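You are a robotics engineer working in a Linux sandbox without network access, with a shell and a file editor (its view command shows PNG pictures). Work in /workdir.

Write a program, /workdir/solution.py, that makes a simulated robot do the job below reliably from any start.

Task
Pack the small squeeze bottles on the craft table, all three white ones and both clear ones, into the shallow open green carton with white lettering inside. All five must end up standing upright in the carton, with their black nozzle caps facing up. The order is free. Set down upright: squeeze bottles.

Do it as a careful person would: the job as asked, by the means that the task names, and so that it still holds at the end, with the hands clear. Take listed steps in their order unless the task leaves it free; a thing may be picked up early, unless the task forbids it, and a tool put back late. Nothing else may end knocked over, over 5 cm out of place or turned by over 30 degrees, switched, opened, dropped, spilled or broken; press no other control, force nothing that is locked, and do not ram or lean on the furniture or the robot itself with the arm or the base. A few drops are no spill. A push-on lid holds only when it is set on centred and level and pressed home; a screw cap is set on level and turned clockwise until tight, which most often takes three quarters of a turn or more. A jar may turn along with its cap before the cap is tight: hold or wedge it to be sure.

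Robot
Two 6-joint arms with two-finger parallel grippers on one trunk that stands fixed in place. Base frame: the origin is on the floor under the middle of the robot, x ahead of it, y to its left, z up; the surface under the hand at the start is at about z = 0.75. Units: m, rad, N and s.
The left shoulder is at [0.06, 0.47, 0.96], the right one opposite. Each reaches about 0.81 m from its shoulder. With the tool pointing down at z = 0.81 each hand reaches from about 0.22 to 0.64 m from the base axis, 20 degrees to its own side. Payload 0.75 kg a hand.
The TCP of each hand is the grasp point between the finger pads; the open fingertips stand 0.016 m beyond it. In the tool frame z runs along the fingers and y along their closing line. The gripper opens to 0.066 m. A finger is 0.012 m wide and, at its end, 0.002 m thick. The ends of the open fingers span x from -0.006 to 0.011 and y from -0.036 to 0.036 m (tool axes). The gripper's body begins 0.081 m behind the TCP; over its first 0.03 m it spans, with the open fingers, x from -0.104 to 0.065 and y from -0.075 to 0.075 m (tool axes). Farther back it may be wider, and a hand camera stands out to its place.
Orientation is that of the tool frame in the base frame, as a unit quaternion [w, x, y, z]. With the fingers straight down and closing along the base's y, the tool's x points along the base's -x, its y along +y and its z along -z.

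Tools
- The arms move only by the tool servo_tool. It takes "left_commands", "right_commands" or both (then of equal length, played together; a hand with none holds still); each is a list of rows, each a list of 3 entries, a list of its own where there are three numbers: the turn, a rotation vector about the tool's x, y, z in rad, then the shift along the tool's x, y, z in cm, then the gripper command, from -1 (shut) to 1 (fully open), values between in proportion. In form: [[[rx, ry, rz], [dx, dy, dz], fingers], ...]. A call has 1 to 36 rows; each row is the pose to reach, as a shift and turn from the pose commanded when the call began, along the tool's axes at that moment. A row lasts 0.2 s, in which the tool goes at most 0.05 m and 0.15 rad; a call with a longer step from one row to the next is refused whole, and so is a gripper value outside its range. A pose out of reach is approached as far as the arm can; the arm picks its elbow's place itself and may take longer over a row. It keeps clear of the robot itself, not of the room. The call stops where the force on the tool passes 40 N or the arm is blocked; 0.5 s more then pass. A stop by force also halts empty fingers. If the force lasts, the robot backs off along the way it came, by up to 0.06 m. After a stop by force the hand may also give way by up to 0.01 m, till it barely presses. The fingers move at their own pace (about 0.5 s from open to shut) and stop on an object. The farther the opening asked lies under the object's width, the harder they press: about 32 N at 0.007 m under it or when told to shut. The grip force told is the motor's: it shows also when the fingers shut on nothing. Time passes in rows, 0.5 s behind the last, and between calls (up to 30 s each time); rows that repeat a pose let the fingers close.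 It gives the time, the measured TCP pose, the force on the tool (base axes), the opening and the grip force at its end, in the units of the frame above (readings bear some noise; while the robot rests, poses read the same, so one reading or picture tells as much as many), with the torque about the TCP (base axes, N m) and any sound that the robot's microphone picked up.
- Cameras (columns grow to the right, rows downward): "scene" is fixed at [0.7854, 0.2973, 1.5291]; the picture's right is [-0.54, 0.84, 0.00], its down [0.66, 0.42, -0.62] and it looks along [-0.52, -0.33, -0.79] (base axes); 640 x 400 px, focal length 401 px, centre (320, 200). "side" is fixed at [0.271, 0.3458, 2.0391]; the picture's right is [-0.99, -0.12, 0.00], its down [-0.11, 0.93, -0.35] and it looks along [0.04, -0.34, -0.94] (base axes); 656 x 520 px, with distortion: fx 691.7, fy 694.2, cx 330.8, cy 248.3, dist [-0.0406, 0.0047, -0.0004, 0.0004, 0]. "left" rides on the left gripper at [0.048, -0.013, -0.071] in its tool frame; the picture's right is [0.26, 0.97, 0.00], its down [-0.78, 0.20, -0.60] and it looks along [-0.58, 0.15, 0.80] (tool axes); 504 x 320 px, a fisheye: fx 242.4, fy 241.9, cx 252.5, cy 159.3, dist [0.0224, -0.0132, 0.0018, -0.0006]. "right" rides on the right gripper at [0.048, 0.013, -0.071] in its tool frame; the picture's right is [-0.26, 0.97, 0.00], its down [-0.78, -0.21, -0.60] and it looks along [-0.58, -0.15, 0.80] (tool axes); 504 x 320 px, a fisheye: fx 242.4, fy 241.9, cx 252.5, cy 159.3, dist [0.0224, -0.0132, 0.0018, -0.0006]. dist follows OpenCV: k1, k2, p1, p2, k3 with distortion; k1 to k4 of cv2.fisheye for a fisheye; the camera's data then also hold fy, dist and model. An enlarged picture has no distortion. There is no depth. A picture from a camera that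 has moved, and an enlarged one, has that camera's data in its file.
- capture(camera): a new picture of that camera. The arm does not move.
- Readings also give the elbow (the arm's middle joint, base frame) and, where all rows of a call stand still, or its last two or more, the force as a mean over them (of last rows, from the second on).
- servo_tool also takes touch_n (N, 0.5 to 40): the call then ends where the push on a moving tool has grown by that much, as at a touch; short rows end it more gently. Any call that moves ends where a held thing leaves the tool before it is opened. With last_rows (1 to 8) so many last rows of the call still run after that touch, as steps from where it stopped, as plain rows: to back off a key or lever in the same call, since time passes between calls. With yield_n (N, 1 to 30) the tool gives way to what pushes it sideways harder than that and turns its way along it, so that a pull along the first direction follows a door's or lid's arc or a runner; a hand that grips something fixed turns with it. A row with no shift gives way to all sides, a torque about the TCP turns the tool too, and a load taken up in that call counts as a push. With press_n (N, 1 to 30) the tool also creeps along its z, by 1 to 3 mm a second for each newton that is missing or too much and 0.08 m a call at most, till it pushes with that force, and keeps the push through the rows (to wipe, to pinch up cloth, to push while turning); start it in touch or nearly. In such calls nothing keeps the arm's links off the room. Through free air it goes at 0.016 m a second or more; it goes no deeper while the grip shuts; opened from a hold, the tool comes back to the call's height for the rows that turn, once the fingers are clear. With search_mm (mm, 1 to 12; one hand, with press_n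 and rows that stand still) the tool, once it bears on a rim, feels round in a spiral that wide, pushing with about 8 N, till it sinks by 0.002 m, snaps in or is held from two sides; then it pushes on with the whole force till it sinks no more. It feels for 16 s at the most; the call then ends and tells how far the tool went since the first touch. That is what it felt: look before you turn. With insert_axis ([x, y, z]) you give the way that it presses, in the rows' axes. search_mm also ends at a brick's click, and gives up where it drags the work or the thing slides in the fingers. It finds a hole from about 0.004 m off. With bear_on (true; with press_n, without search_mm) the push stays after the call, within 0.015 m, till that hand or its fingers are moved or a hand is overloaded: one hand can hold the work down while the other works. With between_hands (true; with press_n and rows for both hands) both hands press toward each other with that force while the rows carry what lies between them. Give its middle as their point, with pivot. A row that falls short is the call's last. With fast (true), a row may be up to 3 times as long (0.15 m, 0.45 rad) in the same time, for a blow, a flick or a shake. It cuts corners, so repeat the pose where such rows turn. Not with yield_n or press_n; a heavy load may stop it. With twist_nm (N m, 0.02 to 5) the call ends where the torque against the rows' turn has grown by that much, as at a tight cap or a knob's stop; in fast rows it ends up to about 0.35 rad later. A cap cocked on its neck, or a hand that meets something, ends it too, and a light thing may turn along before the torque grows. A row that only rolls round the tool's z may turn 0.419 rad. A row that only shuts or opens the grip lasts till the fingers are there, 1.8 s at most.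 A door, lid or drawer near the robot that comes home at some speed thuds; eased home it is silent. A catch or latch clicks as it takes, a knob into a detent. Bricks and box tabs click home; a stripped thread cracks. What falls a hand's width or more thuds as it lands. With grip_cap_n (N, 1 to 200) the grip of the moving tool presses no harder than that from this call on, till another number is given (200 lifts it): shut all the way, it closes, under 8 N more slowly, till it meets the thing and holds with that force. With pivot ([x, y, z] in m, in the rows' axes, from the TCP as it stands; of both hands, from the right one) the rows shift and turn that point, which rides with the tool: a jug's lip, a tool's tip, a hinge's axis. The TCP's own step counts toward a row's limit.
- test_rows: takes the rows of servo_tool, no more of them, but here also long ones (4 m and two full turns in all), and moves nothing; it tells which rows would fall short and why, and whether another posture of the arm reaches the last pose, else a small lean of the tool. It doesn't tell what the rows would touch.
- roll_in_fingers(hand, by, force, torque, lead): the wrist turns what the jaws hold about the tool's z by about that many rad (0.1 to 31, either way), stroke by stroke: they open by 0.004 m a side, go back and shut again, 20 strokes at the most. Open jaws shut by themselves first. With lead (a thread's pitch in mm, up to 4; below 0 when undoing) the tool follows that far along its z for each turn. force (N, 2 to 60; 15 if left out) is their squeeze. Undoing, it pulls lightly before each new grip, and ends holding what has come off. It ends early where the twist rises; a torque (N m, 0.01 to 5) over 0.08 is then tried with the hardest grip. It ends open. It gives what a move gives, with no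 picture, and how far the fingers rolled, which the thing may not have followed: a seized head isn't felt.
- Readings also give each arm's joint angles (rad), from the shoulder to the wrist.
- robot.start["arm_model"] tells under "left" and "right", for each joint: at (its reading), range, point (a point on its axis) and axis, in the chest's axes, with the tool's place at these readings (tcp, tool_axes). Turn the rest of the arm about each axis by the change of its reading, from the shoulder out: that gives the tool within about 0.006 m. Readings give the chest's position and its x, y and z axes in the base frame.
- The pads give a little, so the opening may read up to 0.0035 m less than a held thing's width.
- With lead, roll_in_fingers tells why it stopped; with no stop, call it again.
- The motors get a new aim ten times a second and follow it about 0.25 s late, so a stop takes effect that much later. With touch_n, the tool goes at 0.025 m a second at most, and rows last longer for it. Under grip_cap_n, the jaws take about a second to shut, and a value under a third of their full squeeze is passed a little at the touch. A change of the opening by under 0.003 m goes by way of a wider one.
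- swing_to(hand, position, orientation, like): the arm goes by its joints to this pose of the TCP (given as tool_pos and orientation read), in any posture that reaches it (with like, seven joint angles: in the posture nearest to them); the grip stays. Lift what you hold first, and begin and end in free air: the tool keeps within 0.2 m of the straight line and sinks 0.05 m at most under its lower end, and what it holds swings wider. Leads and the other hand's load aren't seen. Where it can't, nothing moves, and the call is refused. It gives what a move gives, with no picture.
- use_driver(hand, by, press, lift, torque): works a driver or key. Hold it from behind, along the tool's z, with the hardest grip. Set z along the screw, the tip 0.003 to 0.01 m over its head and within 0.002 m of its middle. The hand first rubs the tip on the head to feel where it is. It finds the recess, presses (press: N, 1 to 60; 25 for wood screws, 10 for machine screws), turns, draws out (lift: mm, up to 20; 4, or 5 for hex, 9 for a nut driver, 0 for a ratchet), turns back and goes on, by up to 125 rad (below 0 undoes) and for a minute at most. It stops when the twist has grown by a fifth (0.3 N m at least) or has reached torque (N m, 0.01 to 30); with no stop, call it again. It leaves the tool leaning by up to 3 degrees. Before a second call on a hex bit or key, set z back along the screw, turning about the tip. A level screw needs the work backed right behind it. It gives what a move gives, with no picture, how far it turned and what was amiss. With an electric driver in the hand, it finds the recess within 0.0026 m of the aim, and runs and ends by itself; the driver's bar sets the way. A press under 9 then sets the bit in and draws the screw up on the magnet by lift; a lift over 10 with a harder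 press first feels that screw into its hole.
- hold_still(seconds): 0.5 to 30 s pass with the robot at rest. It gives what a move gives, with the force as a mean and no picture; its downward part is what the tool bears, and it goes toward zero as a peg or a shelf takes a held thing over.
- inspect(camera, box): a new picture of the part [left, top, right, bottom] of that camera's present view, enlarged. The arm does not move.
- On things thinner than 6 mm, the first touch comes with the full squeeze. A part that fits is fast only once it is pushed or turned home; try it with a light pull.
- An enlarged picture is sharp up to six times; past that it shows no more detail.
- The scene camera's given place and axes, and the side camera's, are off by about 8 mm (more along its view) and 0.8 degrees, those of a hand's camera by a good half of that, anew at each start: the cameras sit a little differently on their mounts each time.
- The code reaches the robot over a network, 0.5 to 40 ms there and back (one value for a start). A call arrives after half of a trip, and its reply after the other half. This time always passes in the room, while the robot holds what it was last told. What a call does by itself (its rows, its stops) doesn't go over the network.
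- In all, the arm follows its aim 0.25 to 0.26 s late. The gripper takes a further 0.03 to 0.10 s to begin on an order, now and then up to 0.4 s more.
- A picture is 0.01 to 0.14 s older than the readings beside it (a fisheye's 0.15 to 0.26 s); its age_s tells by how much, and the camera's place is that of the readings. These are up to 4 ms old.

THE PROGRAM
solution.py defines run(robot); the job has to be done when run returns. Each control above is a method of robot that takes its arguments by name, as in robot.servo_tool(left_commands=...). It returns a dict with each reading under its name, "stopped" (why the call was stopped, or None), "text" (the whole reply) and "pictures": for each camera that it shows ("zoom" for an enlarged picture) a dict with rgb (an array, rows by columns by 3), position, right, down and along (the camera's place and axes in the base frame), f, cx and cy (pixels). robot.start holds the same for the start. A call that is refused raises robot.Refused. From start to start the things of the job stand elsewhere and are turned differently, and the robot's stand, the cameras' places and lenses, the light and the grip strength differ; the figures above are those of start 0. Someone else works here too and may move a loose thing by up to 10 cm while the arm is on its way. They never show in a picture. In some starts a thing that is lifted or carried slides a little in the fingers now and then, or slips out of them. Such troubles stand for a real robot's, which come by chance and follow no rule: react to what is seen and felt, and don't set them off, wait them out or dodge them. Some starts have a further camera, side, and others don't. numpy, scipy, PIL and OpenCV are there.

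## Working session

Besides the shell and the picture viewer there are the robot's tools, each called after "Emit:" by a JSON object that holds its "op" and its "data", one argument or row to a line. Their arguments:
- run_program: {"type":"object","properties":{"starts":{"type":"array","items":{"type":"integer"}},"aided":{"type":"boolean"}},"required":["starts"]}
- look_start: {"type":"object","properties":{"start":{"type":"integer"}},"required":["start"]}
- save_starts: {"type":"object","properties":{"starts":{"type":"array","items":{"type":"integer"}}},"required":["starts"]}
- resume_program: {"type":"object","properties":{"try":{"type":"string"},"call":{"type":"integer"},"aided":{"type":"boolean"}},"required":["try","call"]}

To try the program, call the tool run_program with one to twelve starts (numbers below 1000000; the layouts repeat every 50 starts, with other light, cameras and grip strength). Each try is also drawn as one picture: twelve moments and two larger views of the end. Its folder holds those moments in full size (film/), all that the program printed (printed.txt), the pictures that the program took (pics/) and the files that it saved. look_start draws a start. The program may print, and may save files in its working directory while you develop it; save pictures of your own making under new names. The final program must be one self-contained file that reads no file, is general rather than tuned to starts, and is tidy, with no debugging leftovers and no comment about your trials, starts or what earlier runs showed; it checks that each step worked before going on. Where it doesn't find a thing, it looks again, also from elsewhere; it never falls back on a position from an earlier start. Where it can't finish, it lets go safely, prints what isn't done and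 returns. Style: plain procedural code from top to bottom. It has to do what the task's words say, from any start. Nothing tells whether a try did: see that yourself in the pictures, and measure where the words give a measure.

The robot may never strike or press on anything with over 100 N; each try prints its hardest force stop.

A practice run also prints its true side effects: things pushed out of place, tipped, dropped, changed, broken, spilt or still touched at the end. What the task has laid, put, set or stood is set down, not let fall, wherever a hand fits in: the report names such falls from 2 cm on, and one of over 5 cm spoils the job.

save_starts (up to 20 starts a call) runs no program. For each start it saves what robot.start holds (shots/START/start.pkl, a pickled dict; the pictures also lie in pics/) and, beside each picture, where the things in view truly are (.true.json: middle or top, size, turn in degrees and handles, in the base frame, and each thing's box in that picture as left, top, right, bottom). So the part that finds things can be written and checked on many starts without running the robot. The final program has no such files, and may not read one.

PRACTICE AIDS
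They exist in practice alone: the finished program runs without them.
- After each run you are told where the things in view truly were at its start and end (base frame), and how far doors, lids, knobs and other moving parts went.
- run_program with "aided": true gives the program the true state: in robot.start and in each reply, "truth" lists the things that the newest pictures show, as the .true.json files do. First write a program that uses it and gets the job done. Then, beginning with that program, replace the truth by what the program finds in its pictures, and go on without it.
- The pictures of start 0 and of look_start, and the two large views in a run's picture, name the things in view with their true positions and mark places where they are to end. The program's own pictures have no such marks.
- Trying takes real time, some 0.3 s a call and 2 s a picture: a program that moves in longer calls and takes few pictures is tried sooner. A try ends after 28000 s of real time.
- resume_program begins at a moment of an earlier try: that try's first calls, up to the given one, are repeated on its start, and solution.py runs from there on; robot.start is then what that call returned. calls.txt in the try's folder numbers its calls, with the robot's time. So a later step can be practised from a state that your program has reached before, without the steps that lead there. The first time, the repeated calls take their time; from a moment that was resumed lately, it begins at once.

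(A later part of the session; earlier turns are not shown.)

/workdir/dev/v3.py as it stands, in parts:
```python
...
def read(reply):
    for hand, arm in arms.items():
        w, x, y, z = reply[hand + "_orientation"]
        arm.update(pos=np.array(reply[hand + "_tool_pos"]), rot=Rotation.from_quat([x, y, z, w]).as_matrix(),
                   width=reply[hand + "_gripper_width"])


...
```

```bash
    for back, side, edge in itertools.product((0.002, 0.014, 0.028, 0.044, 0.062, 0.082), (-1, 1), (-1, 0, 1)):
        r = 0.002 + min(0.28 * back, 0.016)
        balls.append([0.003 + edge * (0.004 + 0.33 * min(back, 0.07) - r / 2), side * (opening / 2 + r), 0.016 - back, r])
    balls += [[x, y, -0.099, 0.018] for x in (-0.018, 0.018) for y in np.linspace(-0.066, 0.066, 7)]
    across = arms[hand]["mount"]["position"][1]
    balls += [[0.051, across, -0.076, 0.016], [0.048, across, -0.097, 0.018]]
    balls += [[-0.078, 0, -0.108, 0.03], [-0.05, 0, -0.13, 0.025]] + [[0, 0, z, 0.045] for z in (-0.14, -0.17, -0.2)]
    return np.array(balls)


def swept(hand, poses, opening):
    """Centres and radii of the gripper's balls all along its way in to each pose."""
    balls = gripper_balls(hand, opening)
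    centres = poses[..., None, :3] + balls[:, :3] @ attitude(poses).swapaxes(-1, -2)
    way_out = (stand_off(poses) - poses)[..., None, :3]
    stages = (0, 0.12, 0.25, 0.4, 0.55, 0.75, 1)
    return np.concatenate([centres + t * way_out for t in stages], -2), np.tile(balls[:, 3], len(stages))


def bottle_gap(balls, bottle):
    (centres, radii), (foot, axis) = balls, bottle
    along = (centres - foot) @ axis
    across = np.sqrt(np.maximum(((centres - foot) ** 2).sum(-1) - along ** 2, 0))
    gaps = [np.hypot(np.maximum(across - r, 0), along - np.clip(along, 0, top))
            for r, top in ((RADIUS, 0.072), (0.012, 0.094), (0.006, 0.123))]
    return (np.min(gaps, 0) - radii).min(-1)


def carton_gap(balls, carton):
    """Clearance from the carton's walls and floor, and from the table."""
    centres, radii = balls
    beyond, z = beyond_walls(carton, centres), centres[..., 2]
    inside = beyond.max(-1) < 0
    walls = np.hypot(np.where(inside, beyond.max(-1), length(np.maximum(beyond, 0))), np.maximum(z - RIM, 0))
    return (np.minimum(walls, z - np.where(inside, FLOOR, TABLE)) - radii).min(-1)


def robot_gap(balls, hand):
    centres, radii = balls
    deck = np.hypot(np.maximum(centres[..., 0] - 0.175, 0), np.maximum(centres[..., 2] - 0.825, 0))
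    column = length(centres[..., :2] - arms[hand]["shoulder"][:2]) - 0.09
    return (np.minimum(deck, column) - radii).min(-1)


def clearance(hand, pose, opening, bottles):
    """The least gap to the mapped bottles on the way in to a pose in the arm's readings."""
    balls = swept(hand, shifted(pose, -arms[hand]["offset"]), opening)
    return min([bottle_gap(balls, bottle) for bottle in bottles], default=1)


def crowding(gap):
    return 50.0 * (gap < 0.003) + 3 * (np.maximum(0.028 - gap, 0) / 0.02) ** 2


def grip_pose(hand, bottle, rots):
    """Pinches a standing bottle above its middle, a lying one with the fingertips just off the table."""
    foot, axis = bottle
    point = foot + (MIDDLE - 0.008 * rots[..., 2] @ axis)[..., None] * axis - 0.003 * rots[..., 0]
    return pose_of(hand, point - (0 if upright(bottle) else 0.007 * rots[..., 2]), rots)


def options(bottle, tilts, opening, carton, others):
    """Costs, extra costs per other bottle, and poses of the grips on a bottle, by hand, tilt to its axis and spin."""
    foot, axis = bottle
    shape = (len(HANDS), len(tilts), len(SPINS))
    costs, blocks, poses = np.zeros(shape), np.zeros((len(others),) + shape), np.zeros(shape + (6,))
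    grips = attitude(mesh([0], [0], [0], SPINS, [0], tilts)).reshape(len(SPINS), -1, 3, 3).swapaxes(0, 1)
    for i, (hand, arm) in enumerate(arms.items()):
        side = unit(np.cross(axis, 0.01 * (foot - arm["shoulder"]) - UP))
        poses[i] = grip_pose(hand, bottle, np.column_stack([np.cross(side, axis), side, axis]) @ grips)
        reached = shifted(poses[i], arm["offset"])
        stops = [shifted(reached, -0.015 * UP), stand_off(reached), at_height(reached, TRAVEL + 0.01)]
        costs[i] = (strain(hand, np.array(stops)).max(0) + 2 * angle(attitude(reached)[..., 2], -UP) ** 2
                    + 0.3 * (reached[..., 3] - bearing(hand, reached)) ** 2)
        for failure in arm["failures"]:
            costs[i] += 4 * (length((poses[i] - failure) * [12, 12, 12, 1, 1, 1]) < 0.45)
        possible = np.isfinite(costs[i])
        if not possible.any():
            continue
        balls = swept(hand, poses[i][possible], opening)
        costs[i][possible] += (crowding(carton_gap(balls, carton) + 0.008)
                               + crowding(robot_gap((balls[0] + arm["offset"], balls[1]), hand) + 0.004))
        for n, other in enumerate(others):
            if 0.02 < apart(bottle, other) < 0.3:
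                blocks[n, i][possible] = crowding(bottle_gap(balls, other))
    return costs, blocks, poses


def reachable(robot, hand, poses):
    """Asks the robot whether the arm can follow these mapped poses from its parking place."""
    stops = [aim(hand), beside(hand, 0)] + [shifted(pose, arms[hand]["offset"]) for pose in poses]
    path = np.array([a + (b - a) * t for a, b in zip(stops, stops[1:]) for t in (1 / 3, 2 / 3, 1)])
    try:
        text = robot.test_rows(**rows(hand, path))["text"]
        if "fall short" in text: dbg("UNREACHABLE", text)
        return "fall short" not in text
    except robot.Refused:
        return False


def confirm(robot, hand, take, put):
    """None if the arm can do both halves of a step, else 0 or 1 for the half that it can't."""
    fetch = [] if holding(hand) else [at_height(stand_off(take), TRAVEL), stand_off(take), shifted(take, -0.015 * UP),
                                      at_height(take, TRAVEL + 0.01)]
    if reachable(robot, hand, fetch + [at_height(put, TRAVEL), shifted(put, -0.015 * UP), stand_off(put)]):
        return None
    return int(reachable(robot, hand, fetch))


def held_options(hand, tilts, others):
    """Like options, for the bottle that is in this hand already."""
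    x, _, z = arms[hand]["load"][1]
    costs = np.full((len(HANDS), len(tilts), 1), np.inf)
    costs[HANDS.index(hand), np.abs(tilts - np.arctan2(-x, -z)) < 0.12] = 0
    return costs, np.zeros((len(others),) + costs.shape), np.zeros(costs.shape + (6,))


def plan_packing(robot, carton, bottles):
    """The first step of the cheapest way, over all orders, slots and grips, to pack the standing bottles."""
    loose = [bottle for bottle in bottles if upright(bottle) and not packed(bottle)]
    fixed = [bottle for bottle in bottles if not upright(bottle) or packed(bottle)]
    slots = [(foot, UP) for foot in in_carton(carton, SLOTS)]
    slots = [slot for slot in slots if all(body_gap(slot, other) > 0.012 for other in fixed)]
    busy = [hand for hand in HANDS if holding(hand)]
    spots = [(arms[hand]["pos"], UP) for hand in busy] + loose + slots + fixed
    first_slot, first_fixed = len(busy) + len(loose), len(spots) - len(fixed)
    table = ([held_options(hand, TILTS, spots) for hand in busy] + [options(b, TILTS, WIDE, carton, spots) for b in loose]
             + [options(slot, TILTS, LOOSE, carton, spots) for slot in slots])
    gaps = np.array([[body_gap(a, b) for b in spots] for a in spots])

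    @functools.lru_cache(None)
    def ways(spot, present):
        costs, blocks, _ = table[spot]
        costs = costs + blocks[list(present)].sum(0)
        if spot >= first_slot:
            costs = costs + crowding(gaps[spot, list(present)] - 0.004).sum()
        return costs.min(2), costs.argmin(2)

    @functools.lru_cache(None)
    def best(left, filled):
        total, choice = 45.0 * len(left), None
        taken = filled + tuple(range(first_fixed, len(spots)))
        for slot in range(first_slot, first_fixed):
            if not left or (filled and gaps[slot, list(filled)].min() < 0.016):
                continue
            put, put_spin = ways(slot, taken)
            for bottle in left[:1] if left[0] < len(busy) else left:
                take, take_spin = ways(bottle, left + taken)
                i, j = np.unravel_index((take + put).argmin(), put.shape)
                cost = take[i, j] + put[i, j]
                if cost < min(total, 45):
                    cost += best(tuple(n for n in left if n != bottle), tuple(sorted(filled + (slot,))))[0]
                    if cost < total:
                        total, choice = cost, ((bottle, (i, j, take_spin[i, j])), (slot, (i, j, put_spin[i, j])))
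        return total, choice

    for _ in range(20):
        total, choice = best(tuple(range(first_slot)), ())
        if choice is None:
            break
        hand = HANDS[choice[0][1][0]]
        take, put = (table[spot][2][way] for spot, way in choice)
        dbg("plan", total, hand, take, put)
        fault = confirm(robot, hand, take, put)
        if fault is None:
            return dict(hand=hand, bottle=spots[choice[0][0]], take=take, goal=spots[choice[1][0]], put=put)
        spot, way = choice[fault]
        table[spot][0][way] = np.inf
        ways.cache_clear()
        best.cache_clear()
    return None


def body_gap(a, b):
    """The gap between two bottles, seen from above."""
    first, second = (foot[:2] + np.linspace(0.015, 0.105, 5)[:, None] * axis[:2] for foot, axis in (a, b))
    return length(first[:, None] - second).min() - 2 * RADIUS


# ---------------------------------------------------------------- mapping the table

def fixed_view(robot, name):
    return dict(develop(robot.capture(camera=name)["pictures"][name]), name=name, range=2.0, lean=0.01)


def hand_view(robot, hand):
    """A picture from the resting hand, placed in the arm's own readings."""
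    arm = arms[hand]
    read(robot.hold_still(seconds=0.5))
    cam = dict(develop(robot.capture(camera=hand)["pictures"][hand]), name=hand, range=0.42, lean=0.04, **arm["mount"])
    return carried(cam, arm["pos"], arm["rot"] @ arm["skew"])


def look_down(robot, hand, spot, distance):
    """Takes an empty hand's picture of a spot on the table and leaves the hand there. None if it can't."""
    arm = arms[hand]
    poses = np.array([np.r_[spot + arm["offset"], bearing(hand, spot), 0, tilt] for tilt in (0.4, 0.6, 0.2, 0)])
    poses = shifted(backed(poses, distance), 0.035 * attitude(poses)[..., 0])
    poses = poses[np.isfinite(strain(hand, poses) + strain(hand, at_height(poses, TRAVEL))) & (poses[:, 2] > STAND_OFF)]
    if holding(hand) or not len(poses) or not set_out(robot, hand, poses[0]):
        return None
    return hand_view(robot, hand)


def align(hand, cam, carton, spread, grid, least):
    """Corrects an arm's offset and skew by where its camera sees the mapped carton."""
    arm = arms[hand]
    x, score = fit_carton(carried(cam, -arm["offset"]), carton, arm["pos"] - arm["offset"], np.array(spread), grid)
    dbg("align", hand, np.round(1000 * x[:3], 1), np.round(np.degrees(x[3:]), 1), score, "offset", np.round(1000 * (arm["offset"] + x[:3]), 1))
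    if score > least:
        arm["offset"] = arm["offset"] + x[:3]
        arm["skew"] = arm["rot"].T @ turn(x[3:]) @ arm["rot"] @ arm["skew"]
    return score > least


def align_arms(robot, carton):
    """Lets each free hand look at the carton, unless it has seen it in this place already."""
    steps, leans = np.arange(-0.052, 0.053, 0.004), (-0.05, 0, 0.05)
    for hand, arm in arms.items():
        for distance in (0.23, 0.29):
            if arm["aligned_on"] is not None and length(arm["aligned_on"] - carton[:2]) < 0.03:
                break
            cam = look_down(robot, hand, np.r_[carton[:2], TABLE], distance)
            if cam and align(hand, cam, carton, [0.02, 0.02, 0.006, 0.05, 0.05, 0.05],
                             mesh(steps, steps, [0], leans, leans, leans), 0.2):
                arm["aligned_on"] = carton[:2]
            park(robot, hand)


def views(robot):
    """Pictures of the table from more and more places: the fixed cameras first, then the hands."""
    for name in ("scene", "side"):
        if name in robot.start["pictures"]:
            yield fixed_view(robot, name)
    centres = [np.r_[arm["aligned_on"], TABLE] for arm in arms.values() if arm["aligned_on"] is not None]
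    visits = [(hand, spot) for spot in centres[:1] for hand in HANDS]
    for hand, spot in visits + [(HANDS[int(spot[1] < 0)], spot) for spot in LOOKOUTS]:
        cam = look_down(robot, hand, spot, 0.3)
        park(robot, hand)
        if cam:
            yield carried(cam, -arms[hand]["offset"])


def zoomed_score(robot, cam, bottle):
    """How well a doubtful bottle fits in an enlarged picture of a fixed camera."""
    (u, v), (height, width) = project(cam, middle(bottle) + 0.012 * bottle[1]), cam["light"].shape
    half = 0.11 * cam["f"] / length(cam["position"] - middle(bottle))
    box = np.clip([u - half, v - half, u + half, v + half], 0, [width, height] * 2).astype(int)
    zoom = develop(robot.inspect(camera=cam["name"], box=box.tolist())["pictures"]["zoom"])
    prior = standing(bottle[0], bottle[0][2], 0.02, 0.002)
    return bottles_near(dict(zoom, position=cam["position"]), bottle, 0.004, 0.002, prior, 1)[0][1]


def survey(robot):
    """The carton and the bottles that are in no hand; looks from further places while any is missing."""
    carton, bottles = None, []
    expected = BOTTLES - sum(holding(hand) for hand in HANDS)
    for cam in views(robot):
        if carton is None or cam["name"] not in HANDS:
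            seen, score = find_carton(cam)
            dbg("carton", cam["name"], seen, score)
            if carton is None and score > FAINT:
                carton = seen
            elif carton is None:
                continue
            elif score > FAINT:
                cam = carried(cam, np.r_[carton[:2] - seen[:2], 0])
        for bottle, score in find_standing(cam, carton):
            if len(bottles) < expected and score > FAINT and all(apart(bottle, other) > 0.034 for other in bottles):
                s0 = score
                if score < SURE and cam["name"] not in HANDS:
                    score = zoomed_score(robot, cam, bottle)
                dbg("bottle", cam["name"], bottle[0], s0, score)
                if score > SURE:
                    bottles.append(bottle)
        align_arms(robot, carton)
        if len(bottles) == expected:
            break
    return carton, bottles


def disturbed(robot, hand, carton, bottles):
    """Whether the scene camera shows the carton or a bottle somewhere else than on the map."""
    cam = fixed_view(robot, "scene")
    seen, score = find_carton(cam)
    if score > max(FAINT, carton_score(cam, carton)[0] + 0.12):
        dbg("DISTURBED carton", seen, score, carton_score(cam, carton))
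        return True
    gripper = unit(arms[hand]["pos"] - arms[hand]["offset"] - cam["position"])
    new = [(bottle, score) for bottle, score in find_standing(cam, carton)
           if score > SURE and all(apart(bottle, other) > 0.025 for other in bottles)
           and angle(unit(middle(bottle) - cam["position"]), gripper) > 0.08]
    if new: dbg("DISTURBED bottle", new)
    return bool(new)


# ---------------------------------------------------------------- taking a bottle and setting it down

def sight(robot, hand, bottle, radius, level):
    """The bottle nearest to where it is expected in the arm's readings, or None. A standing one shows the vertical."""
    arm = arms[hand]
    fits = bottles_near(hand_view(robot, hand), bottle, radius, 0.008, standing(arm["pos"], level, 0.07, 0.005),
                        4 if radius > 0.02 else 2)
    dbg("look", radius, "tcp", arm["pos"], [(np.round(1000 * (f[0][0] - bottle[0]), 1), np.round(np.degrees(f[0][1][:2]), 1), round(f[1], 2)) for f in fits])
    fits = [(seen, score) for seen, score in fits if score > LIKELY and apart(seen, bottle) < radius + 0.012]
    if not fits:
        return None
    (foot, axis), _ = max(fits, key=lambda fit: fit[1] - 10 * apart(fit[0], bottle))
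    if length(middle(bottle) - arm["pos"]) < 0.05:
        return middle((foot, axis)) - MIDDLE * UP, UP
    fix = turn_between(axis, UP)
    arm["skew"] = arm["rot"].T @ fix @ arm["rot"] @ arm["skew"]
    return arm["pos"] + fix @ (foot - arm["pos"]), UP


def pick(robot, step, carton, bottles):
    """Closes in on a bottle under the hand's camera, grips it and lifts it. True if it is in the hand."""
    hand, mapped, rot = step["hand"], step["bottle"], attitude(step["take"])
    arm, others = arms[hand], [bottle for bottle in bottles if bottle is not mapped]
    arm["opening"] = WIDE
    if not set_out(robot, hand, stand_off(shifted(step["take"], arm["offset"]))) or disturbed(robot, hand, carton, bottles):
        return False
    bottle = sight(robot, hand, (mapped[0] + arm["offset"], mapped[1]), 0.04, mapped[0][2] + arm["offset"][2])
    if bottle is None:
        return False
    found, pose = (bottle[0] - arm["offset"], bottle[1]), grip_pose(hand, bottle, rot)
    if any(apart(found, other) < apart(found, mapped) for other in others) or (
            apart(found, mapped) > 0.02 and clearance(hand, pose, WIDE, others) < 0.003):
        return False
    if apart(found, mapped) > 0.01 and not move(robot, hand, stand_off(pose)):
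        return False
    for back, tolerance, radius in ((0.075, 0.012, 0.016), (0.035, 0.006, 0.01), (0, 0.003, 0.01)):
        if not settle(robot, hand, backed(grip_pose(hand, bottle, rot), back), tolerance):
            return False
        seen = sight(robot, hand, bottle, radius, bottle[0][2])
        if seen is None and back:
            return False
        bottle = seen or bottle
    pose = grip_pose(hand, bottle, rot)
    if length(pose[:3] - arm["pos"]) > 0.004 and not settle(robot, hand, pose, 0.003):
        return False
    if not fingers(robot, hand, SHUT) or abs(arm["width"] - 2 * RADIUS + 0.003) > 0.005:
        fingers(robot, hand, WIDE)
        return False
    axes = arm["rot"] @ arm["skew"]
    arm["load"] = (bottle[0] - arm["pos"]) @ axes, bottle[1] @ axes
    return move(robot, hand, at_height(aim(hand), TRAVEL + 0.01), 0.025) and holding(hand)


def load_pose(hand):
    arm = arms[hand]
    axes = arm["rot"] @ arm["skew"]
    return arm["pos"] + axes @ arm["load"][0], axes @ arm["load"][1]


def check_load(robot, hand):
    """Measures anew how the bottle sits in the fingers. Returns the picture with the bottle blanked, or None."""
    arm, cam = arms[hand], hand_view(robot, hand)
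    if not holding(hand):
        return None
    axes, (foot, axis) = arm["rot"] @ arm["skew"], load_pose(hand)

    def prior(feet, leans):
        shift = (feet + MIDDLE * leans - middle((foot, axis))) @ axes
        return np.c_[shift / [0.008, 0.003, 0.008], (leans - axis) @ axes / [0.15, 0.05, 0.15]]

    bottle, score = bottles_near(cam, (foot, axis), 0.008, 0.006, prior, 2)[0]
    if score < SURE:
        guesses = [(foot + (MIDDLE - slide) * axis - MIDDLE * lean, lean) for slide in (0, 0.012, 0.024)
                   for lean in turn(np.outer((-0.3, 0, 0.3), axes[:, 1])) @ axis]
        bottle, score = max([bottles_near(cam, guess, 0.008, 0.004, prior, 1)[0] for guess in guesses], key=lambda fit: fit[1])
    dbg("held", np.round(1000 * (bottle[0] - foot) @ axes, 1), "local", np.round(1000 * (middle(bottle) - arm["pos"]) @ axes, 1), "axis", np.round(np.degrees(bottle[1][:2]), 1), score, "w", arm["width"], "footz", bottle[0][2])
    if score > LIKELY:
        arm["load"] = (bottle[0] - arm["pos"]) @ axes, bottle[1] @ axes
    hull = cv2.convexHull(bottle_outline(cam, load_pose(hand)[0][None], load_pose(hand)[1])[0][0].astype(np.int32))
    mask = cv2.dilate(cv2.fillConvexPoly(np.zeros(cam["green"].shape, np.uint8), hull, 1), np.ones((5, 5)))
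    return dict(cam, green=np.where(mask, np.nan, cam["green"]))


def carry_pose(step, height):
    """The pose, in the arm's readings, that holds the bottle true to its goal and this high above it."""
    arm, (foot, axis), rot = arms[step["hand"]], step["goal"], attitude(step["put"])
    rot = turn_between(rot @ arm["load"][1], axis) @ rot
    return pose_of(step["hand"], foot + arm["offset"] + height * UP - rot @ arm["load"][0], rot)


def touch_down(robot, step):
    """Lowers the bottle in short steps until it stalls. False if that happens too high, on something else."""
    hand = step["hand"]
    arm = arms[hand]
    for _ in range(14):
        before = arm["pos"][2]
        if not move(robot, hand, shifted(aim(hand), -0.006 * UP), 0.006) or not holding(hand):
            return False
        height = arm["pos"][2] - carry_pose(step, 0)[2]
        stalled, pressing = before - arm["pos"][2] < 0.002, arm["pos"][2] - arm["aim"][0][2] > 0.022
        dbg("down", 1000 * (before - arm["pos"][2]), "h", 1000 * height)
        if height < -0.015 or (height < 0.011 and (stalled or pressing)):
            return True
        if pressing:
            break
    arm["offset"] = arm["offset"] + 0.003 * UP
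    return False


def put(robot, step, carton, bottles):
    """Carries the held bottle to its goal, sets it down and lets go. True if it did."""
    hand = step["hand"]
    arm = arms[hand]
    if arm["parked"] and not move(robot, hand, beside(hand, 0)):
        return False
    if not (move(robot, hand, at_height(carry_pose(step, 0), TRAVEL), 0.035) and check_load(robot, hand)):
        return False
    if not settle(robot, hand, at_height(carry_pose(step, 0), TRAVEL - 0.02), 0.012) or disturbed(robot, hand, carton, bottles):
        return False
    if not settle(robot, hand, carry_pose(step, 0.035), 0.008) or disturbed(robot, hand, carton, bottles):
        return False
    cam = check_load(robot, hand)
    if cam is None:
        return False
    if packed(step["goal"]):
        steps = np.arange(-0.012, 0.013, 0.003)
        align(hand, cam, carton, [0.005, 0.005, 0.003, 0.02, 0.02, 0.015], mesh(steps, steps, *[[0]] * 4), 0.1)
    dbg("goal", step["goal"][0], "local", (step["goal"][0][:2] - carton[:2]) @ turn(carton[2] * UP)[:2, :2])
    if not (settle(robot, hand, carry_pose(step, 0.02), 0.005) and touch_down(robot, step)):
        return False
    arm["load"] = None
    fingers(robot, hand, WIDE if clearance(hand, carry_level(hand), WIDE, bottles) > 0.01 else LOOSE)
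    return True


def carry_level(hand):
    arm = arms[hand]
    return pose_of(hand, arm["pos"], arm["rot"] @ arm["skew"])


def run(robot):
    set_up(robot)
    carton, bottles = None, []
    for _ in range(ROUNDS):
        for hand in HANDS:
            park(robot, hand)
        carton, bottles = survey(robot)
        if carton is None or sum(map(packed, bottles)) == BOTTLES:
            break
        step = plan_packing(robot, carton, bottles)
        if step is None:
            break
        hand = step["hand"]
        if not (holding(hand) or pick(robot, step, carton, bottles)):
            dbg("PICK FAILED")
            arms[hand]["failures"].append(step["take"])
        elif not put(robot, step, carton, [bottle for bottle in bottles if bottle is not step["bottle"]]):
            dbg("PUT FAILED")
            arms[hand]["failures"].append(step["put"])
    print(f"{sum(map(packed, bottles))} of {BOTTLES} bottles stand in the carton.")
E
cat > t20.py <<'E'
import sys,pickle,time;sys.path.insert(0,'dev')
import numpy as np;np.set_printoptions(precision=4,suppress=True,linewidth=200)
import v3
from v3 import *
from lay import things
log=[]
v3.dbg=lambda *a:log.append(a)
for n in map(int,sys.argv[1:]):
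    class R:
        start=pickle.load(open(f'shots/{n}/start.pkl','rb'));Refused=KeyError
        def test_rows(**k): return dict(text='')
    t0=time.time();set_up(R);T=things(n)
    cam=dict(develop(R.start['pictures']['scene']),range=2,lean=0.01);t1=time.time()
    c,sc=find_carton(cam);t2=time.time()
    t=[t for t in T if 'carton' in t['name']][0];true=np.r_[t['centre'][:2],np.radians(t['yaw'])]
    F=find_standing(cam,c);t3=time.time()
    B=[(np.r_[t['centre'][:2],TABLE],UP) for t in T if 'squeeze' in t['name']]
    out=[];log.clear()
    while True:
        t4=time.time();s=plan_packing(R,true,B)
        if s is None: break
        out.append('%s%d(%.1fs)'%(s['hand'][0],round(np.degrees(s['put'][5])),time.time()-t4))
        B=[b for b in B if b is not s['bottle']]+[s['goal']]
    print(n,'%.1f %.1f %.1f'%(t1-t0,t2-t1,t3-t2),(1000*(c-true)[:2]).round(),'%.2f'%sc,[round(float(f[1]),2) for f in F[:7]],'cost %.1f'%log[0][1],' '.join(out),sum(map(packed,B)))
E
(python3 t20.py 0 1 2 3 4 5 6 7 8 9 > o0.txt 2>&1 &  python3 t20.py 10 11 12 13 14 15 16 17 18 19 > o1.txt 2>&1; wait); cat o0.txt o1.txt
```

```text
0 0.1 0.4 0.4 [ 2. -8.] 0.89 [0.9, 0.87, 0.85, 0.84, 0.82] cost 12.2 l36(1.8s) l20(0.6s) r45(0.4s) r45(0.2s) r28(0.0s) 5
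1 0.1 0.4 0.4 [-13.   4.] 0.90 [0.91, 0.91, 0.86, 0.81, 0.8] cost 21.3 l65(1.3s) r55(0.4s) l45(0.2s) l28(0.1s) r36(0.0s) 5
2 0.1 0.3 0.4 [-3.  7.] 0.94 [0.9, 0.81, 0.8, 0.8, 0.75] cost 6.0 r36(2.1s) r10(0.9s) l36(0.4s) r10(0.2s) l20(0.0s) 5
3 0.1 0.3 0.5 [-6.  4.] 0.94 [0.91, 0.87, 0.86, 0.83, 0.82, 0.37, 0.31] cost 6.6 r36(2.0s) l36(0.9s) r20(0.5s) r10(0.2s) l20(0.1s) 5
4 0.1 0.3 0.4 [ 3. -8.] 0.93 [0.9, 0.87, 0.86, 0.85, 0.79] cost 15.0 r55(1.7s) r36(0.5s) r36(0.3s) l36(0.2s) l28(0.1s) 5
5 0.1 0.4 0.5 [-5. 10.] 0.88 [0.87, 0.86, 0.82, 0.81, 0.79, 0.3] cost 9.6 l45(2.0s) r36(0.9s) l28(0.4s) l10(0.2s) r28(0.1s) 5
6 0.1 0.3 0.7 [-12.   8.] 0.79 [0.9, 0.89, 0.86, 0.81, 0.8, 0.46, 0.43] cost 4.8 l28(2.4s) r28(0.9s) l10(0.4s) l20(0.1s) r20(0.1s) 5
7 0.1 0.3 0.4 [15. -0.] 0.96 [0.88, 0.85, 0.84, 0.83, 0.83] cost 5.0 l28(2.6s) l10(1.3s) l0(0.6s) r36(0.3s) r28(0.1s) 5
8 0.1 0.2 0.5 [-8.  7.] 0.89 [0.91, 0.89, 0.84, 0.83, 0.82, 0.36, 0.34] cost 12.4 l45(1.6s) l36(0.5s) l36(0.3s) r45(0.1s) l20(0.0s) 5
9 0.1 0.3 0.4 [ 4. 10.] 0.93 [0.91, 0.87, 0.87, 0.84, 0.67] cost 3.2 l0(3.8s) l10(1.4s) r10(0.9s) r36(0.6s) r10(0.2s) 5
10 0.1 0.3 0.6 [-3. -1.] 0.82 [0.86, 0.85, 0.82, 0.77, 0.76, 0.44, 0.35] cost 5.5 l10(3.4s) l10(1.7s) l28(1.1s) l0(0.4s) r36(0.1s) 5
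11 0.1 0.2 0.4 [3. 5.] 0.64 [0.91, 0.9, 0.86, 0.82, 0.79, 0.42] cost 7.3 l36(1.8s) r36(0.6s) l20(0.4s) r28(0.1s) l20(0.1s) 5
12 0.1 0.4 0.7 [ 7. -2.] 0.91 [0.89, 0.85, 0.81, 0.8, 0.77, 0.53, 0.49] cost 6.8 r36(2.0s) r20(1.0s) l28(0.3s) r10(0.2s) r20(0.1s) 5
13 0.1 0.3 0.4 [21. -6.] 0.86 [0.88, 0.86, 0.86, 0.77, 0.75, 0.35] cost 8.3 r36(2.1s) r28(0.9s) l36(0.6s) l28(0.2s) l20(0.1s) 5
14 0.1 0.4 0.4 [10. -1.] 0.97 [0.9, 0.88, 0.78, 0.69, 0.65] cost 4.1 l28(3.3s) l10(1.0s) l0(0.6s) r28(0.4s) l10(0.2s) 5
15 0.1 0.3 0.4 [-2.  7.] 0.94 [0.89, 0.87, 0.83, 0.75, 0.66] cost 6.5 l28(2.6s) l10(1.1s) r36(0.4s) r36(0.1s) l0(0.1s) 5
16 0.1 0.3 0.4 [ 17. -12.] 0.83 [0.94, 0.89, 0.79, 0.76, 0.76] cost 7.4 l45(2.5s) r28(1.3s) l20(0.8s) l10(0.3s) r28(0.1s) 5
17 0.1 0.3 0.4 [-18.  -9.] 0.73 [0.95, 0.94, 0.9, 0.88, 0.87] cost 12.7 l45(1.7s) r45(0.6s) l28(0.3s) l28(0.1s) r36(0.1s) 5
18 0.1 0.2 0.4 [17.  7.] 0.85 [0.91, 0.9, 0.88, 0.88, 0.79] cost 3.9 l20(2.5s) l10(1.0s) l10(0.6s) l20(0.2s) r36(0.1s) 5
19 0.1 0.3 0.5 [  1. -17.] 0.90 [0.89, 0.86, 0.85, 0.85, 0.8, 0.42, 0.35] cost 8.5 l36(1.9s) r36(0.8s) r36(0.3s) r20(0.2s) l28(0.1s) 5
```

```bash
cd /workdir && cat dev/v3.py dev/wrap.py > solution.py && python3 -c "import ast;ast.parse(open('solution.py').read())" && rm -f m0.png m1.png m2.png && df -h . | tail -1
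```

```text
/dev/vda        252G  2.8G   79G   4% /
```

Emit:
{"op": "run_program", "data": {
  "starts": [50,51,54,58,62,66]
}}

```text
start 50: the program ran to its end; ended at 713 s after 553 calls; force stops 0; side effects: none; picture: runs/008_start50/film.png
truly, at the start (base frame, m): white squeeze bottle middle [0.418, -0.248, 0.794], turned -172.0 degrees; green paint carton middle [0.548, 0.026, 0.768], turned 95.0 degrees; clear squeeze bottle middle [0.414, 0.125, 0.794], turned -29.0 degrees; white squeeze bottle middle [0.277, -0.226, 0.794], turned 92.0 degrees; white squeeze bottle middle [0.31, 0.067, 0.794], turned 116.0 degrees; clear squeeze bottle middle [0.42, -0.159, 0.794], turned 145.0 degrees; nozzle cap middle [0.418, -0.248, 0.85], turned -172.0 degrees; nozzle cap middle [0.31, 0.067, 0.85], turned 116.0 degrees; nozzle cap middle [0.42, -0.159, 0.85], turned 145.0 degrees; nozzle cap middle [0.277, -0.226, 0.85], turned 92.0 degrees; nozzle cap middle [0.414, 0.125, 0.85], turned -29.0 degrees; spare palette middle [0.555, -0.315, 0.756], turned 180.0 degrees; dial middle [0.5, -0.47, 0.798], turned to 0.0 degrees (shut 0.0, open 355.0); work card middle [0.53, 0.27, 0.75], turned -90.0 degrees; kitchen timer middle [0.5, -0.47, 0.767], turned -90.0 degrees; bottle cap middle [0.673, -0.464, 0.945], turned 170.0 degrees
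truly, at the end (base frame, m): white squeeze bottle middle [0.418, -0.248, 0.794], turned -172.0 degrees; green paint carton middle [0.548, 0.026, 0.768], turned 95.0 degrees; clear squeeze bottle middle [0.414, 0.125, 0.794], turned -29.0 degrees; white squeeze bottle middle [0.277, -0.226, 0.794], turned 92.0 degrees; white squeeze bottle middle [0.31, 0.067, 0.794], turned 116.0 degrees; clear squeeze bottle middle [0.42, -0.159, 0.794], turned 145.0 degrees; nozzle cap middle [0.31, 0.067, 0.85], turned 116.0 degrees; nozzle cap middle [0.414, 0.125, 0.85], turned -29.0 degrees; nozzle cap middle [0.42, -0.159, 0.85], turned 145.0 degrees; nozzle cap middle [0.277, -0.226, 0.85], turned 92.0 degrees; nozzle cap middle [0.418, -0.248, 0.85], turned -172.0 degrees; work card middle [0.53, 0.27, 0.75], turned -90.0 degrees; spare palette middle [0.555, -0.315, 0.756], turned 180.0 degrees; blue ink pad middle [0.682, 0.145, 0.756], turned -90.0 degrees
truly, parts that move: dial turns from 0 (shut) to 355 (open) degrees: 0 at the start, 0 to 0 on the way, 0 at the end; dryer switch slides from 0 (shut) to 12 (open) mm: -0 at the start, -0 to -0 on the way, -0 at the end; dryer fan turns from 0 (shut) to 360 (open) degrees: -0.1 at the start, -0.1 to -0.1 on the way, -0.1 at the end
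0 of 5 bottles stand in the carton.

start 51: the program ran to its end; ended at 722 s after 564 calls; force stops 0; side effects: none; picture: runs/008_start51/film.png
truly, at the start (base frame, m): white squeeze bottle middle [0.635, -0.096, 0.794], turned -8.0 degrees; green paint carton middle [0.592, 0.023, 0.768], turned -177.0 degrees; clear squeeze bottle middle [0.417, 0.172, 0.794], turned 51.0 degrees; white squeeze bottle middle [0.271, -0.206, 0.794], turned 6.0 degrees; white squeeze bottle middle [0.3, 0.167, 0.794], turned 119.0 degrees; clear squeeze bottle middle [0.419, 0.002, 0.794], turned -5.0 degrees; nozzle cap middle [0.417, 0.172, 0.85], turned 51.0 degrees; nozzle cap middle [0.3, 0.167, 0.85], turned 119.0 degrees; nozzle cap middle [0.419, 0.002, 0.85], turned -5.0 degrees; stoneware jar middle [0.555, -0.57, 0.802], turned 180.0 degrees; work card middle [0.58, 0.32, 0.75], turned -90.0 degrees; used round brush middle [0.309, -1.051, 0.841], turned -180.0 degrees; used flat brush middle [0.305, -1.06, 0.846], turned 180.0 degrees; mug lid middle [0.683, -0.576, 0.88], turned 180.0 degrees; used filbert brush middle [0.312, -1.07, 0.836], turned 180.0 degrees; small painted cloth middle [0.635, -0.812, 0.751], its own corners [[0.775, -0.755, 0.75], [0.529, -0.703, 0.751], [0.495, -0.869, 0.75], [0.74, -0.921, 0.75]], 100% lying open
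truly, at the end (base frame, m): white squeeze bottle middle [0.635, -0.096, 0.794], turned -8.0 degrees; green paint carton middle [0.592, 0.023, 0.768], turned -177.0 degrees; clear squeeze bottle middle [0.417, 0.172, 0.794], turned 51.0 degrees; white squeeze bottle middle [0.271, -0.206, 0.794], turned 6.0 degrees; white squeeze bottle middle [0.3, 0.167, 0.794], turned 119.0 degrees; clear squeeze bottle middle [0.419, 0.002, 0.794], turned -5.0 degrees; nozzle cap middle [0.417, 0.172, 0.85], turned 51.0 degrees; work card middle [0.58, 0.32, 0.75], turned -90.0 degrees; rubber stamp middle [0.69, 0.3, 0.786], turned -90.0 degrees; nozzle cap middle [0.3, 0.167, 0.85], turned 119.0 degrees; hair dryer cord middle [0.654, 0.44, 0.769]; blue ink pad middle [0.732, 0.195, 0.756], turned -90.0 degrees; hair dryer plug middle [0.575, 0.55, 0.802], turned 0.0 degrees; nozzle cap middle [0.419, 0.002, 0.85], turned -5.0 degrees; dryer switch middle [0.783, 0.436, 0.804], slid to -0.0 (shut 0.0, open 0.012); hair dryer middle [0.82, 0.472, 0.779], turned 1.0 degrees
truly, parts that move: dial turns from 0 (shut) to 355 (open) degrees: 0 at the start, 0 to 0 on the way, 0 at the end; dryer switch slides from 0 (shut) to 12 (open) mm: -0 at the start, -0 to -0 on the way, -0 at the end
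0 of 5 bottles stand in the carton.

start 54: the program ran to its end; ended at 743 s after 787 calls; force stops 0; side effects: none; picture: runs/008_start54/film.png
truly, at the start (base frame, m): white squeeze bottle middle [0.587, -0.235, 0.794], turned 142.0 degrees; green paint carton middle [0.57, -0.007, 0.768], turned 113.0 degrees; clear squeeze bottle middle [0.424, 0.196, 0.794], turned 100.0 degrees; white squeeze bottle middle [0.386, -0.214, 0.794], turned -94.0 degrees; white squeeze bottle middle [0.384, 0.135, 0.794], turned -137.0 degrees; clear squeeze bottle middle [0.271, -0.245, 0.794], turned -25.0 degrees; nozzle cap middle [0.384, 0.135, 0.85], turned -137.0 degrees; nozzle cap middle [0.424, 0.196, 0.85], turned 100.0 degrees; nozzle cap middle [0.386, -0.214, 0.85], turned -94.0 degrees; nozzle cap middle [0.271, -0.245, 0.85], turned -25.0 degrees; nozzle cap middle [0.587, -0.235, 0.85], turned 142.0 degrees; work card middle [0.58, 0.22, 0.75], turned -90.0 degrees; spare palette middle [0.605, -0.365, 0.756], turned 180.0 degrees; rubber stamp middle [0.69, 0.2, 0.786], turned -90.0 degrees; dial middle [0.55, -0.52, 0.798], turned to 0.0 degrees (shut 0.0, open 355.0); blue ink pad middle [0.732, 0.095, 0.756], turned -90.0 degrees
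truly, at the end (base frame, m): white squeeze bottle middle [0.587, -0.235, 0.794], turned 142.0 degrees; green paint carton middle [0.57, -0.007, 0.768], turned 113.0 degrees; clear squeeze bottle middle [0.424, 0.196, 0.794], turned 100.0 degrees; white squeeze bottle middle [0.386, -0.214, 0.794], turned -94.0 degrees; white squeeze bottle middle [0.384, 0.135, 0.794], turned -137.0 degrees; clear squeeze bottle middle [0.271, -0.245, 0.794], turned -25.0 degrees
truly, parts that move: dial turns from 0 (shut) to 355 (open) degrees: 0 at the start, 0 to 0 on the way, 0 at the end; dryer switch slides from 0 (shut) to 12 (open) mm: -0 at the start, -0 to -0 on the way, -0 at the end; dryer fan turns from 0 (shut) to 360 (open) degrees: -0.1 at the start, -0.1 to -0.1 on the way, -0.1 at the end
0 of 5 bottles stand in the carton.

start 58: the program ran to its end; ended at 735 s after 389 calls; force stops 0; side effects: none; picture: runs/008_start58/film.png
truly, at the start (base frame, m): white squeeze bottle middle [0.42, -0.077, 0.794], turned 178.0 degrees; green paint carton middle [0.575, 0.064, 0.768], turned 99.0 degrees; clear squeeze bottle middle [0.415, 0.22, 0.794], turned -32.0 degrees; white squeeze bottle middle [0.279, -0.089, 0.794], turned 90.0 degrees; white squeeze bottle middle [0.313, 0.176, 0.794], turned 17.0 degrees; clear squeeze bottle middle [0.337, -0.159, 0.794], turned 3.0 degrees; nozzle cap middle [0.415, 0.22, 0.85], turned -32.0 degrees; nozzle cap middle [0.313, 0.176, 0.85], turned 17.0 degrees; nozzle cap middle [0.337, -0.159, 0.85], turned 3.0 degrees; nozzle cap middle [0.279, -0.089, 0.85], turned 90.0 degrees; nozzle cap middle [0.42, -0.077, 0.85], turned 178.0 degrees; work card middle [0.58, 0.32, 0.75],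 turned -90.0 degrees; rubber stamp middle [0.69, 0.3, 0.786], turned -90.0 degrees; spare palette middle [0.605, -0.265, 0.756], turned 180.0 degrees; blue ink pad middle [0.732, 0.195, 0.756], turned -90.0 degrees; dial middle [0.55, -0.42, 0.798], turned to 0.0 degrees (shut 0.0, open 355.0)
truly, at the end (base frame, m): white squeeze bottle middle [0.613, 0.035, 0.818], turned -130.0 degrees; green paint carton middle [0.575, 0.064, 0.768], turned 99.0 degrees; clear squeeze bottle middle [0.415, 0.22, 0.794], turned -32.0 degrees; white squeeze bottle middle [0.544, 0.053, 0.818], turned 179.0 degrees; white squeeze bottle middle [0.604, 0.102, 0.818], turned -45.0 degrees; clear squeeze bottle middle [0.337, -0.159, 0.794], turned 3.0 degrees; nozzle cap middle [0.544, 0.053, 0.874], turned 179.0 degrees; nozzle cap middle [0.337, -0.159, 0.85], turned 3.0 degrees; nozzle cap middle [0.415, 0.22, 0.85], turned -32.0 degrees; nozzle cap middle [0.613, 0.035, 0.874], turned -130.0 degrees; nozzle cap middle [0.604, 0.102, 0.874], turned -45.0 degrees; spare palette middle [0.605, -0.265, 0.756], turned 180.0 degrees; work card middle [0.58, 0.32, 0.75], turned -90.0 degrees; blue ink pad middle [0.732, 0.195, 0.756], turned -90.0 degrees; rubber stamp middle [0.69, 0.3, 0.786], turned -90.0 degrees
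truly, parts that move: dial turns from 0 (shut) to 355 (open) degrees: 0 at the start, 0 to 0 on the way, 0 at the end; dryer switch slides from 0 (shut) to 12 (open) mm: -0 at the start, -0 to -0 on the way, -0 at the end
3 of 5 bottles stand in the carton.

start 62: the program ran to its end; ended at 630 s after 698 calls; force stops 0; side effects: none; picture: runs/008_start62/film.png
truly, at the start (base frame, m): white squeeze bottle middle [0.412, -0.259, 0.794], turned -143.0 degrees; green paint carton middle [0.496, -0.069, 0.768], turned -33.0 degrees; clear squeeze bottle middle [0.544, 0.175, 0.794], turned -27.0 degrees; white squeeze bottle middle [0.385, -0.334, 0.794], turned -121.0 degrees; white squeeze bottle middle [0.242, 0.142, 0.794], turned -8.0 degrees; clear squeeze bottle middle [0.282, -0.169, 0.794], turned -145.0 degrees; nozzle cap middle [0.385, -0.334, 0.85], turned -121.0 degrees; nozzle cap middle [0.412, -0.259, 0.85], turned -143.0 degrees; nozzle cap middle [0.242, 0.142, 0.85], turned -8.0 degrees; nozzle cap middle [0.282, -0.169, 0.85], turned -145.0 degrees; nozzle cap middle [0.544, 0.175, 0.85], turned -27.0 degrees; dial middle [0.5, -0.47, 0.798], turned to 0.0 degrees (shut 0.0, open 355.0); spare palette middle [0.555, -0.315, 0.756], turned 180.0 degrees; kitchen timer middle [0.5, -0.47, 0.767], turned -90.0 degrees; bottle cap middle [0.673, -0.464, 0.945], turned 170.0 degrees; green soda bottle middle [0.673, -0.464, 0.849], turned 170.0 degrees
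truly, at the end (base frame, m): white squeeze bottle middle [0.412, -0.259, 0.794], turned -143.0 degrees; green paint carton middle [0.496, -0.069, 0.768], turned -33.0 degrees; clear squeeze bottle middle [0.544, 0.175, 0.794], turned -27.0 degrees; white squeeze bottle middle [0.385, -0.334, 0.794], turned -121.0 degrees; white squeeze bottle middle [0.242, 0.142, 0.794], turned -8.0 degrees; clear squeeze bottle middle [0.282, -0.169, 0.794], turned -145.0 degrees; stoneware jar middle [0.505, -0.62, 0.802], turned 180.0 degrees
truly, parts that move: dial turns from 0 (shut) to 355 (open) degrees: 0 at the start, 0 to 0 on the way, 0 at the end
0 of 5 bottles stand in the carton.

start 66: the program ran to its end; ended at 295 s after 220 calls; force stops 0; side effects: none; picture: runs/008_start66/film.png
truly, at the start (base frame, m): white squeeze bottle middle [0.509, -0.105, 0.794], turned -82.0 degrees; green paint carton middle [0.453, 0.056, 0.768], turned 146.0 degrees; clear squeeze bottle middle [0.369, 0.303, 0.794], turned -30.0 degrees; white squeeze bottle middle [0.243, -0.163, 0.794], turned -55.0 degrees; white squeeze bottle middle [0.253, 0.258, 0.794], turned -166.0 degrees; clear squeeze bottle middle [0.388, -0.141, 0.794], turned -75.0 degrees; nozzle cap middle [0.369, 0.303, 0.85], turned -30.0 degrees; nozzle cap middle [0.388, -0.141, 0.85], turned -75.0 degrees; nozzle cap middle [0.253, 0.258, 0.85], turned -166.0 degrees; nozzle cap middle [0.243, -0.163, 0.85], turned -55.0 degrees; nozzle cap middle [0.509, -0.105, 0.85], turned -82.0 degrees; work card middle [0.48, 0.32, 0.75], turned -90.0 degrees; rubber stamp middle [0.59, 0.3, 0.786], turned -90.0 degrees; spare palette middle [0.505, -0.265, 0.756], turned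 180.0 degrees; blue ink pad middle [0.632, 0.195, 0.756], turned -90.0 degrees; hair dryer cord middle [0.554, 0.44, 0.769]
truly, at the end (base frame, m): white squeeze bottle middle [0.437, 0.025, 0.818], turned -141.0 degrees; green paint carton middle [0.453, 0.056, 0.768], turned 146.0 degrees; clear squeeze bottle middle [0.436, 0.108, 0.818], turned -16.0 degrees; white squeeze bottle middle [0.385, 0.062, 0.818], turned -157.0 degrees; white squeeze bottle middle [0.496, 0.071, 0.818], turned 137.0 degrees; clear squeeze bottle middle [0.493, -0.009, 0.818], turned -43.0 degrees; stoneware jar middle [0.455, -0.57, 0.802], turned -180.0 degrees; hair dryer plug middle [0.475, 0.55, 0.802], turned 0.0 degrees; used round brush middle [0.21, -1.051, 0.841], turned -180.0 degrees
truly, parts that move: dial turns from 0 (shut) to 355 (open) degrees: 0 at the start, 0 to 0 on the way, 0 at the end; dryer switch slides from 0 (shut) to 12 (open) mm: -0 at the start, -0 to -0 on the way, -0 at the end
5 of 5 bottles stand in the carton.
```

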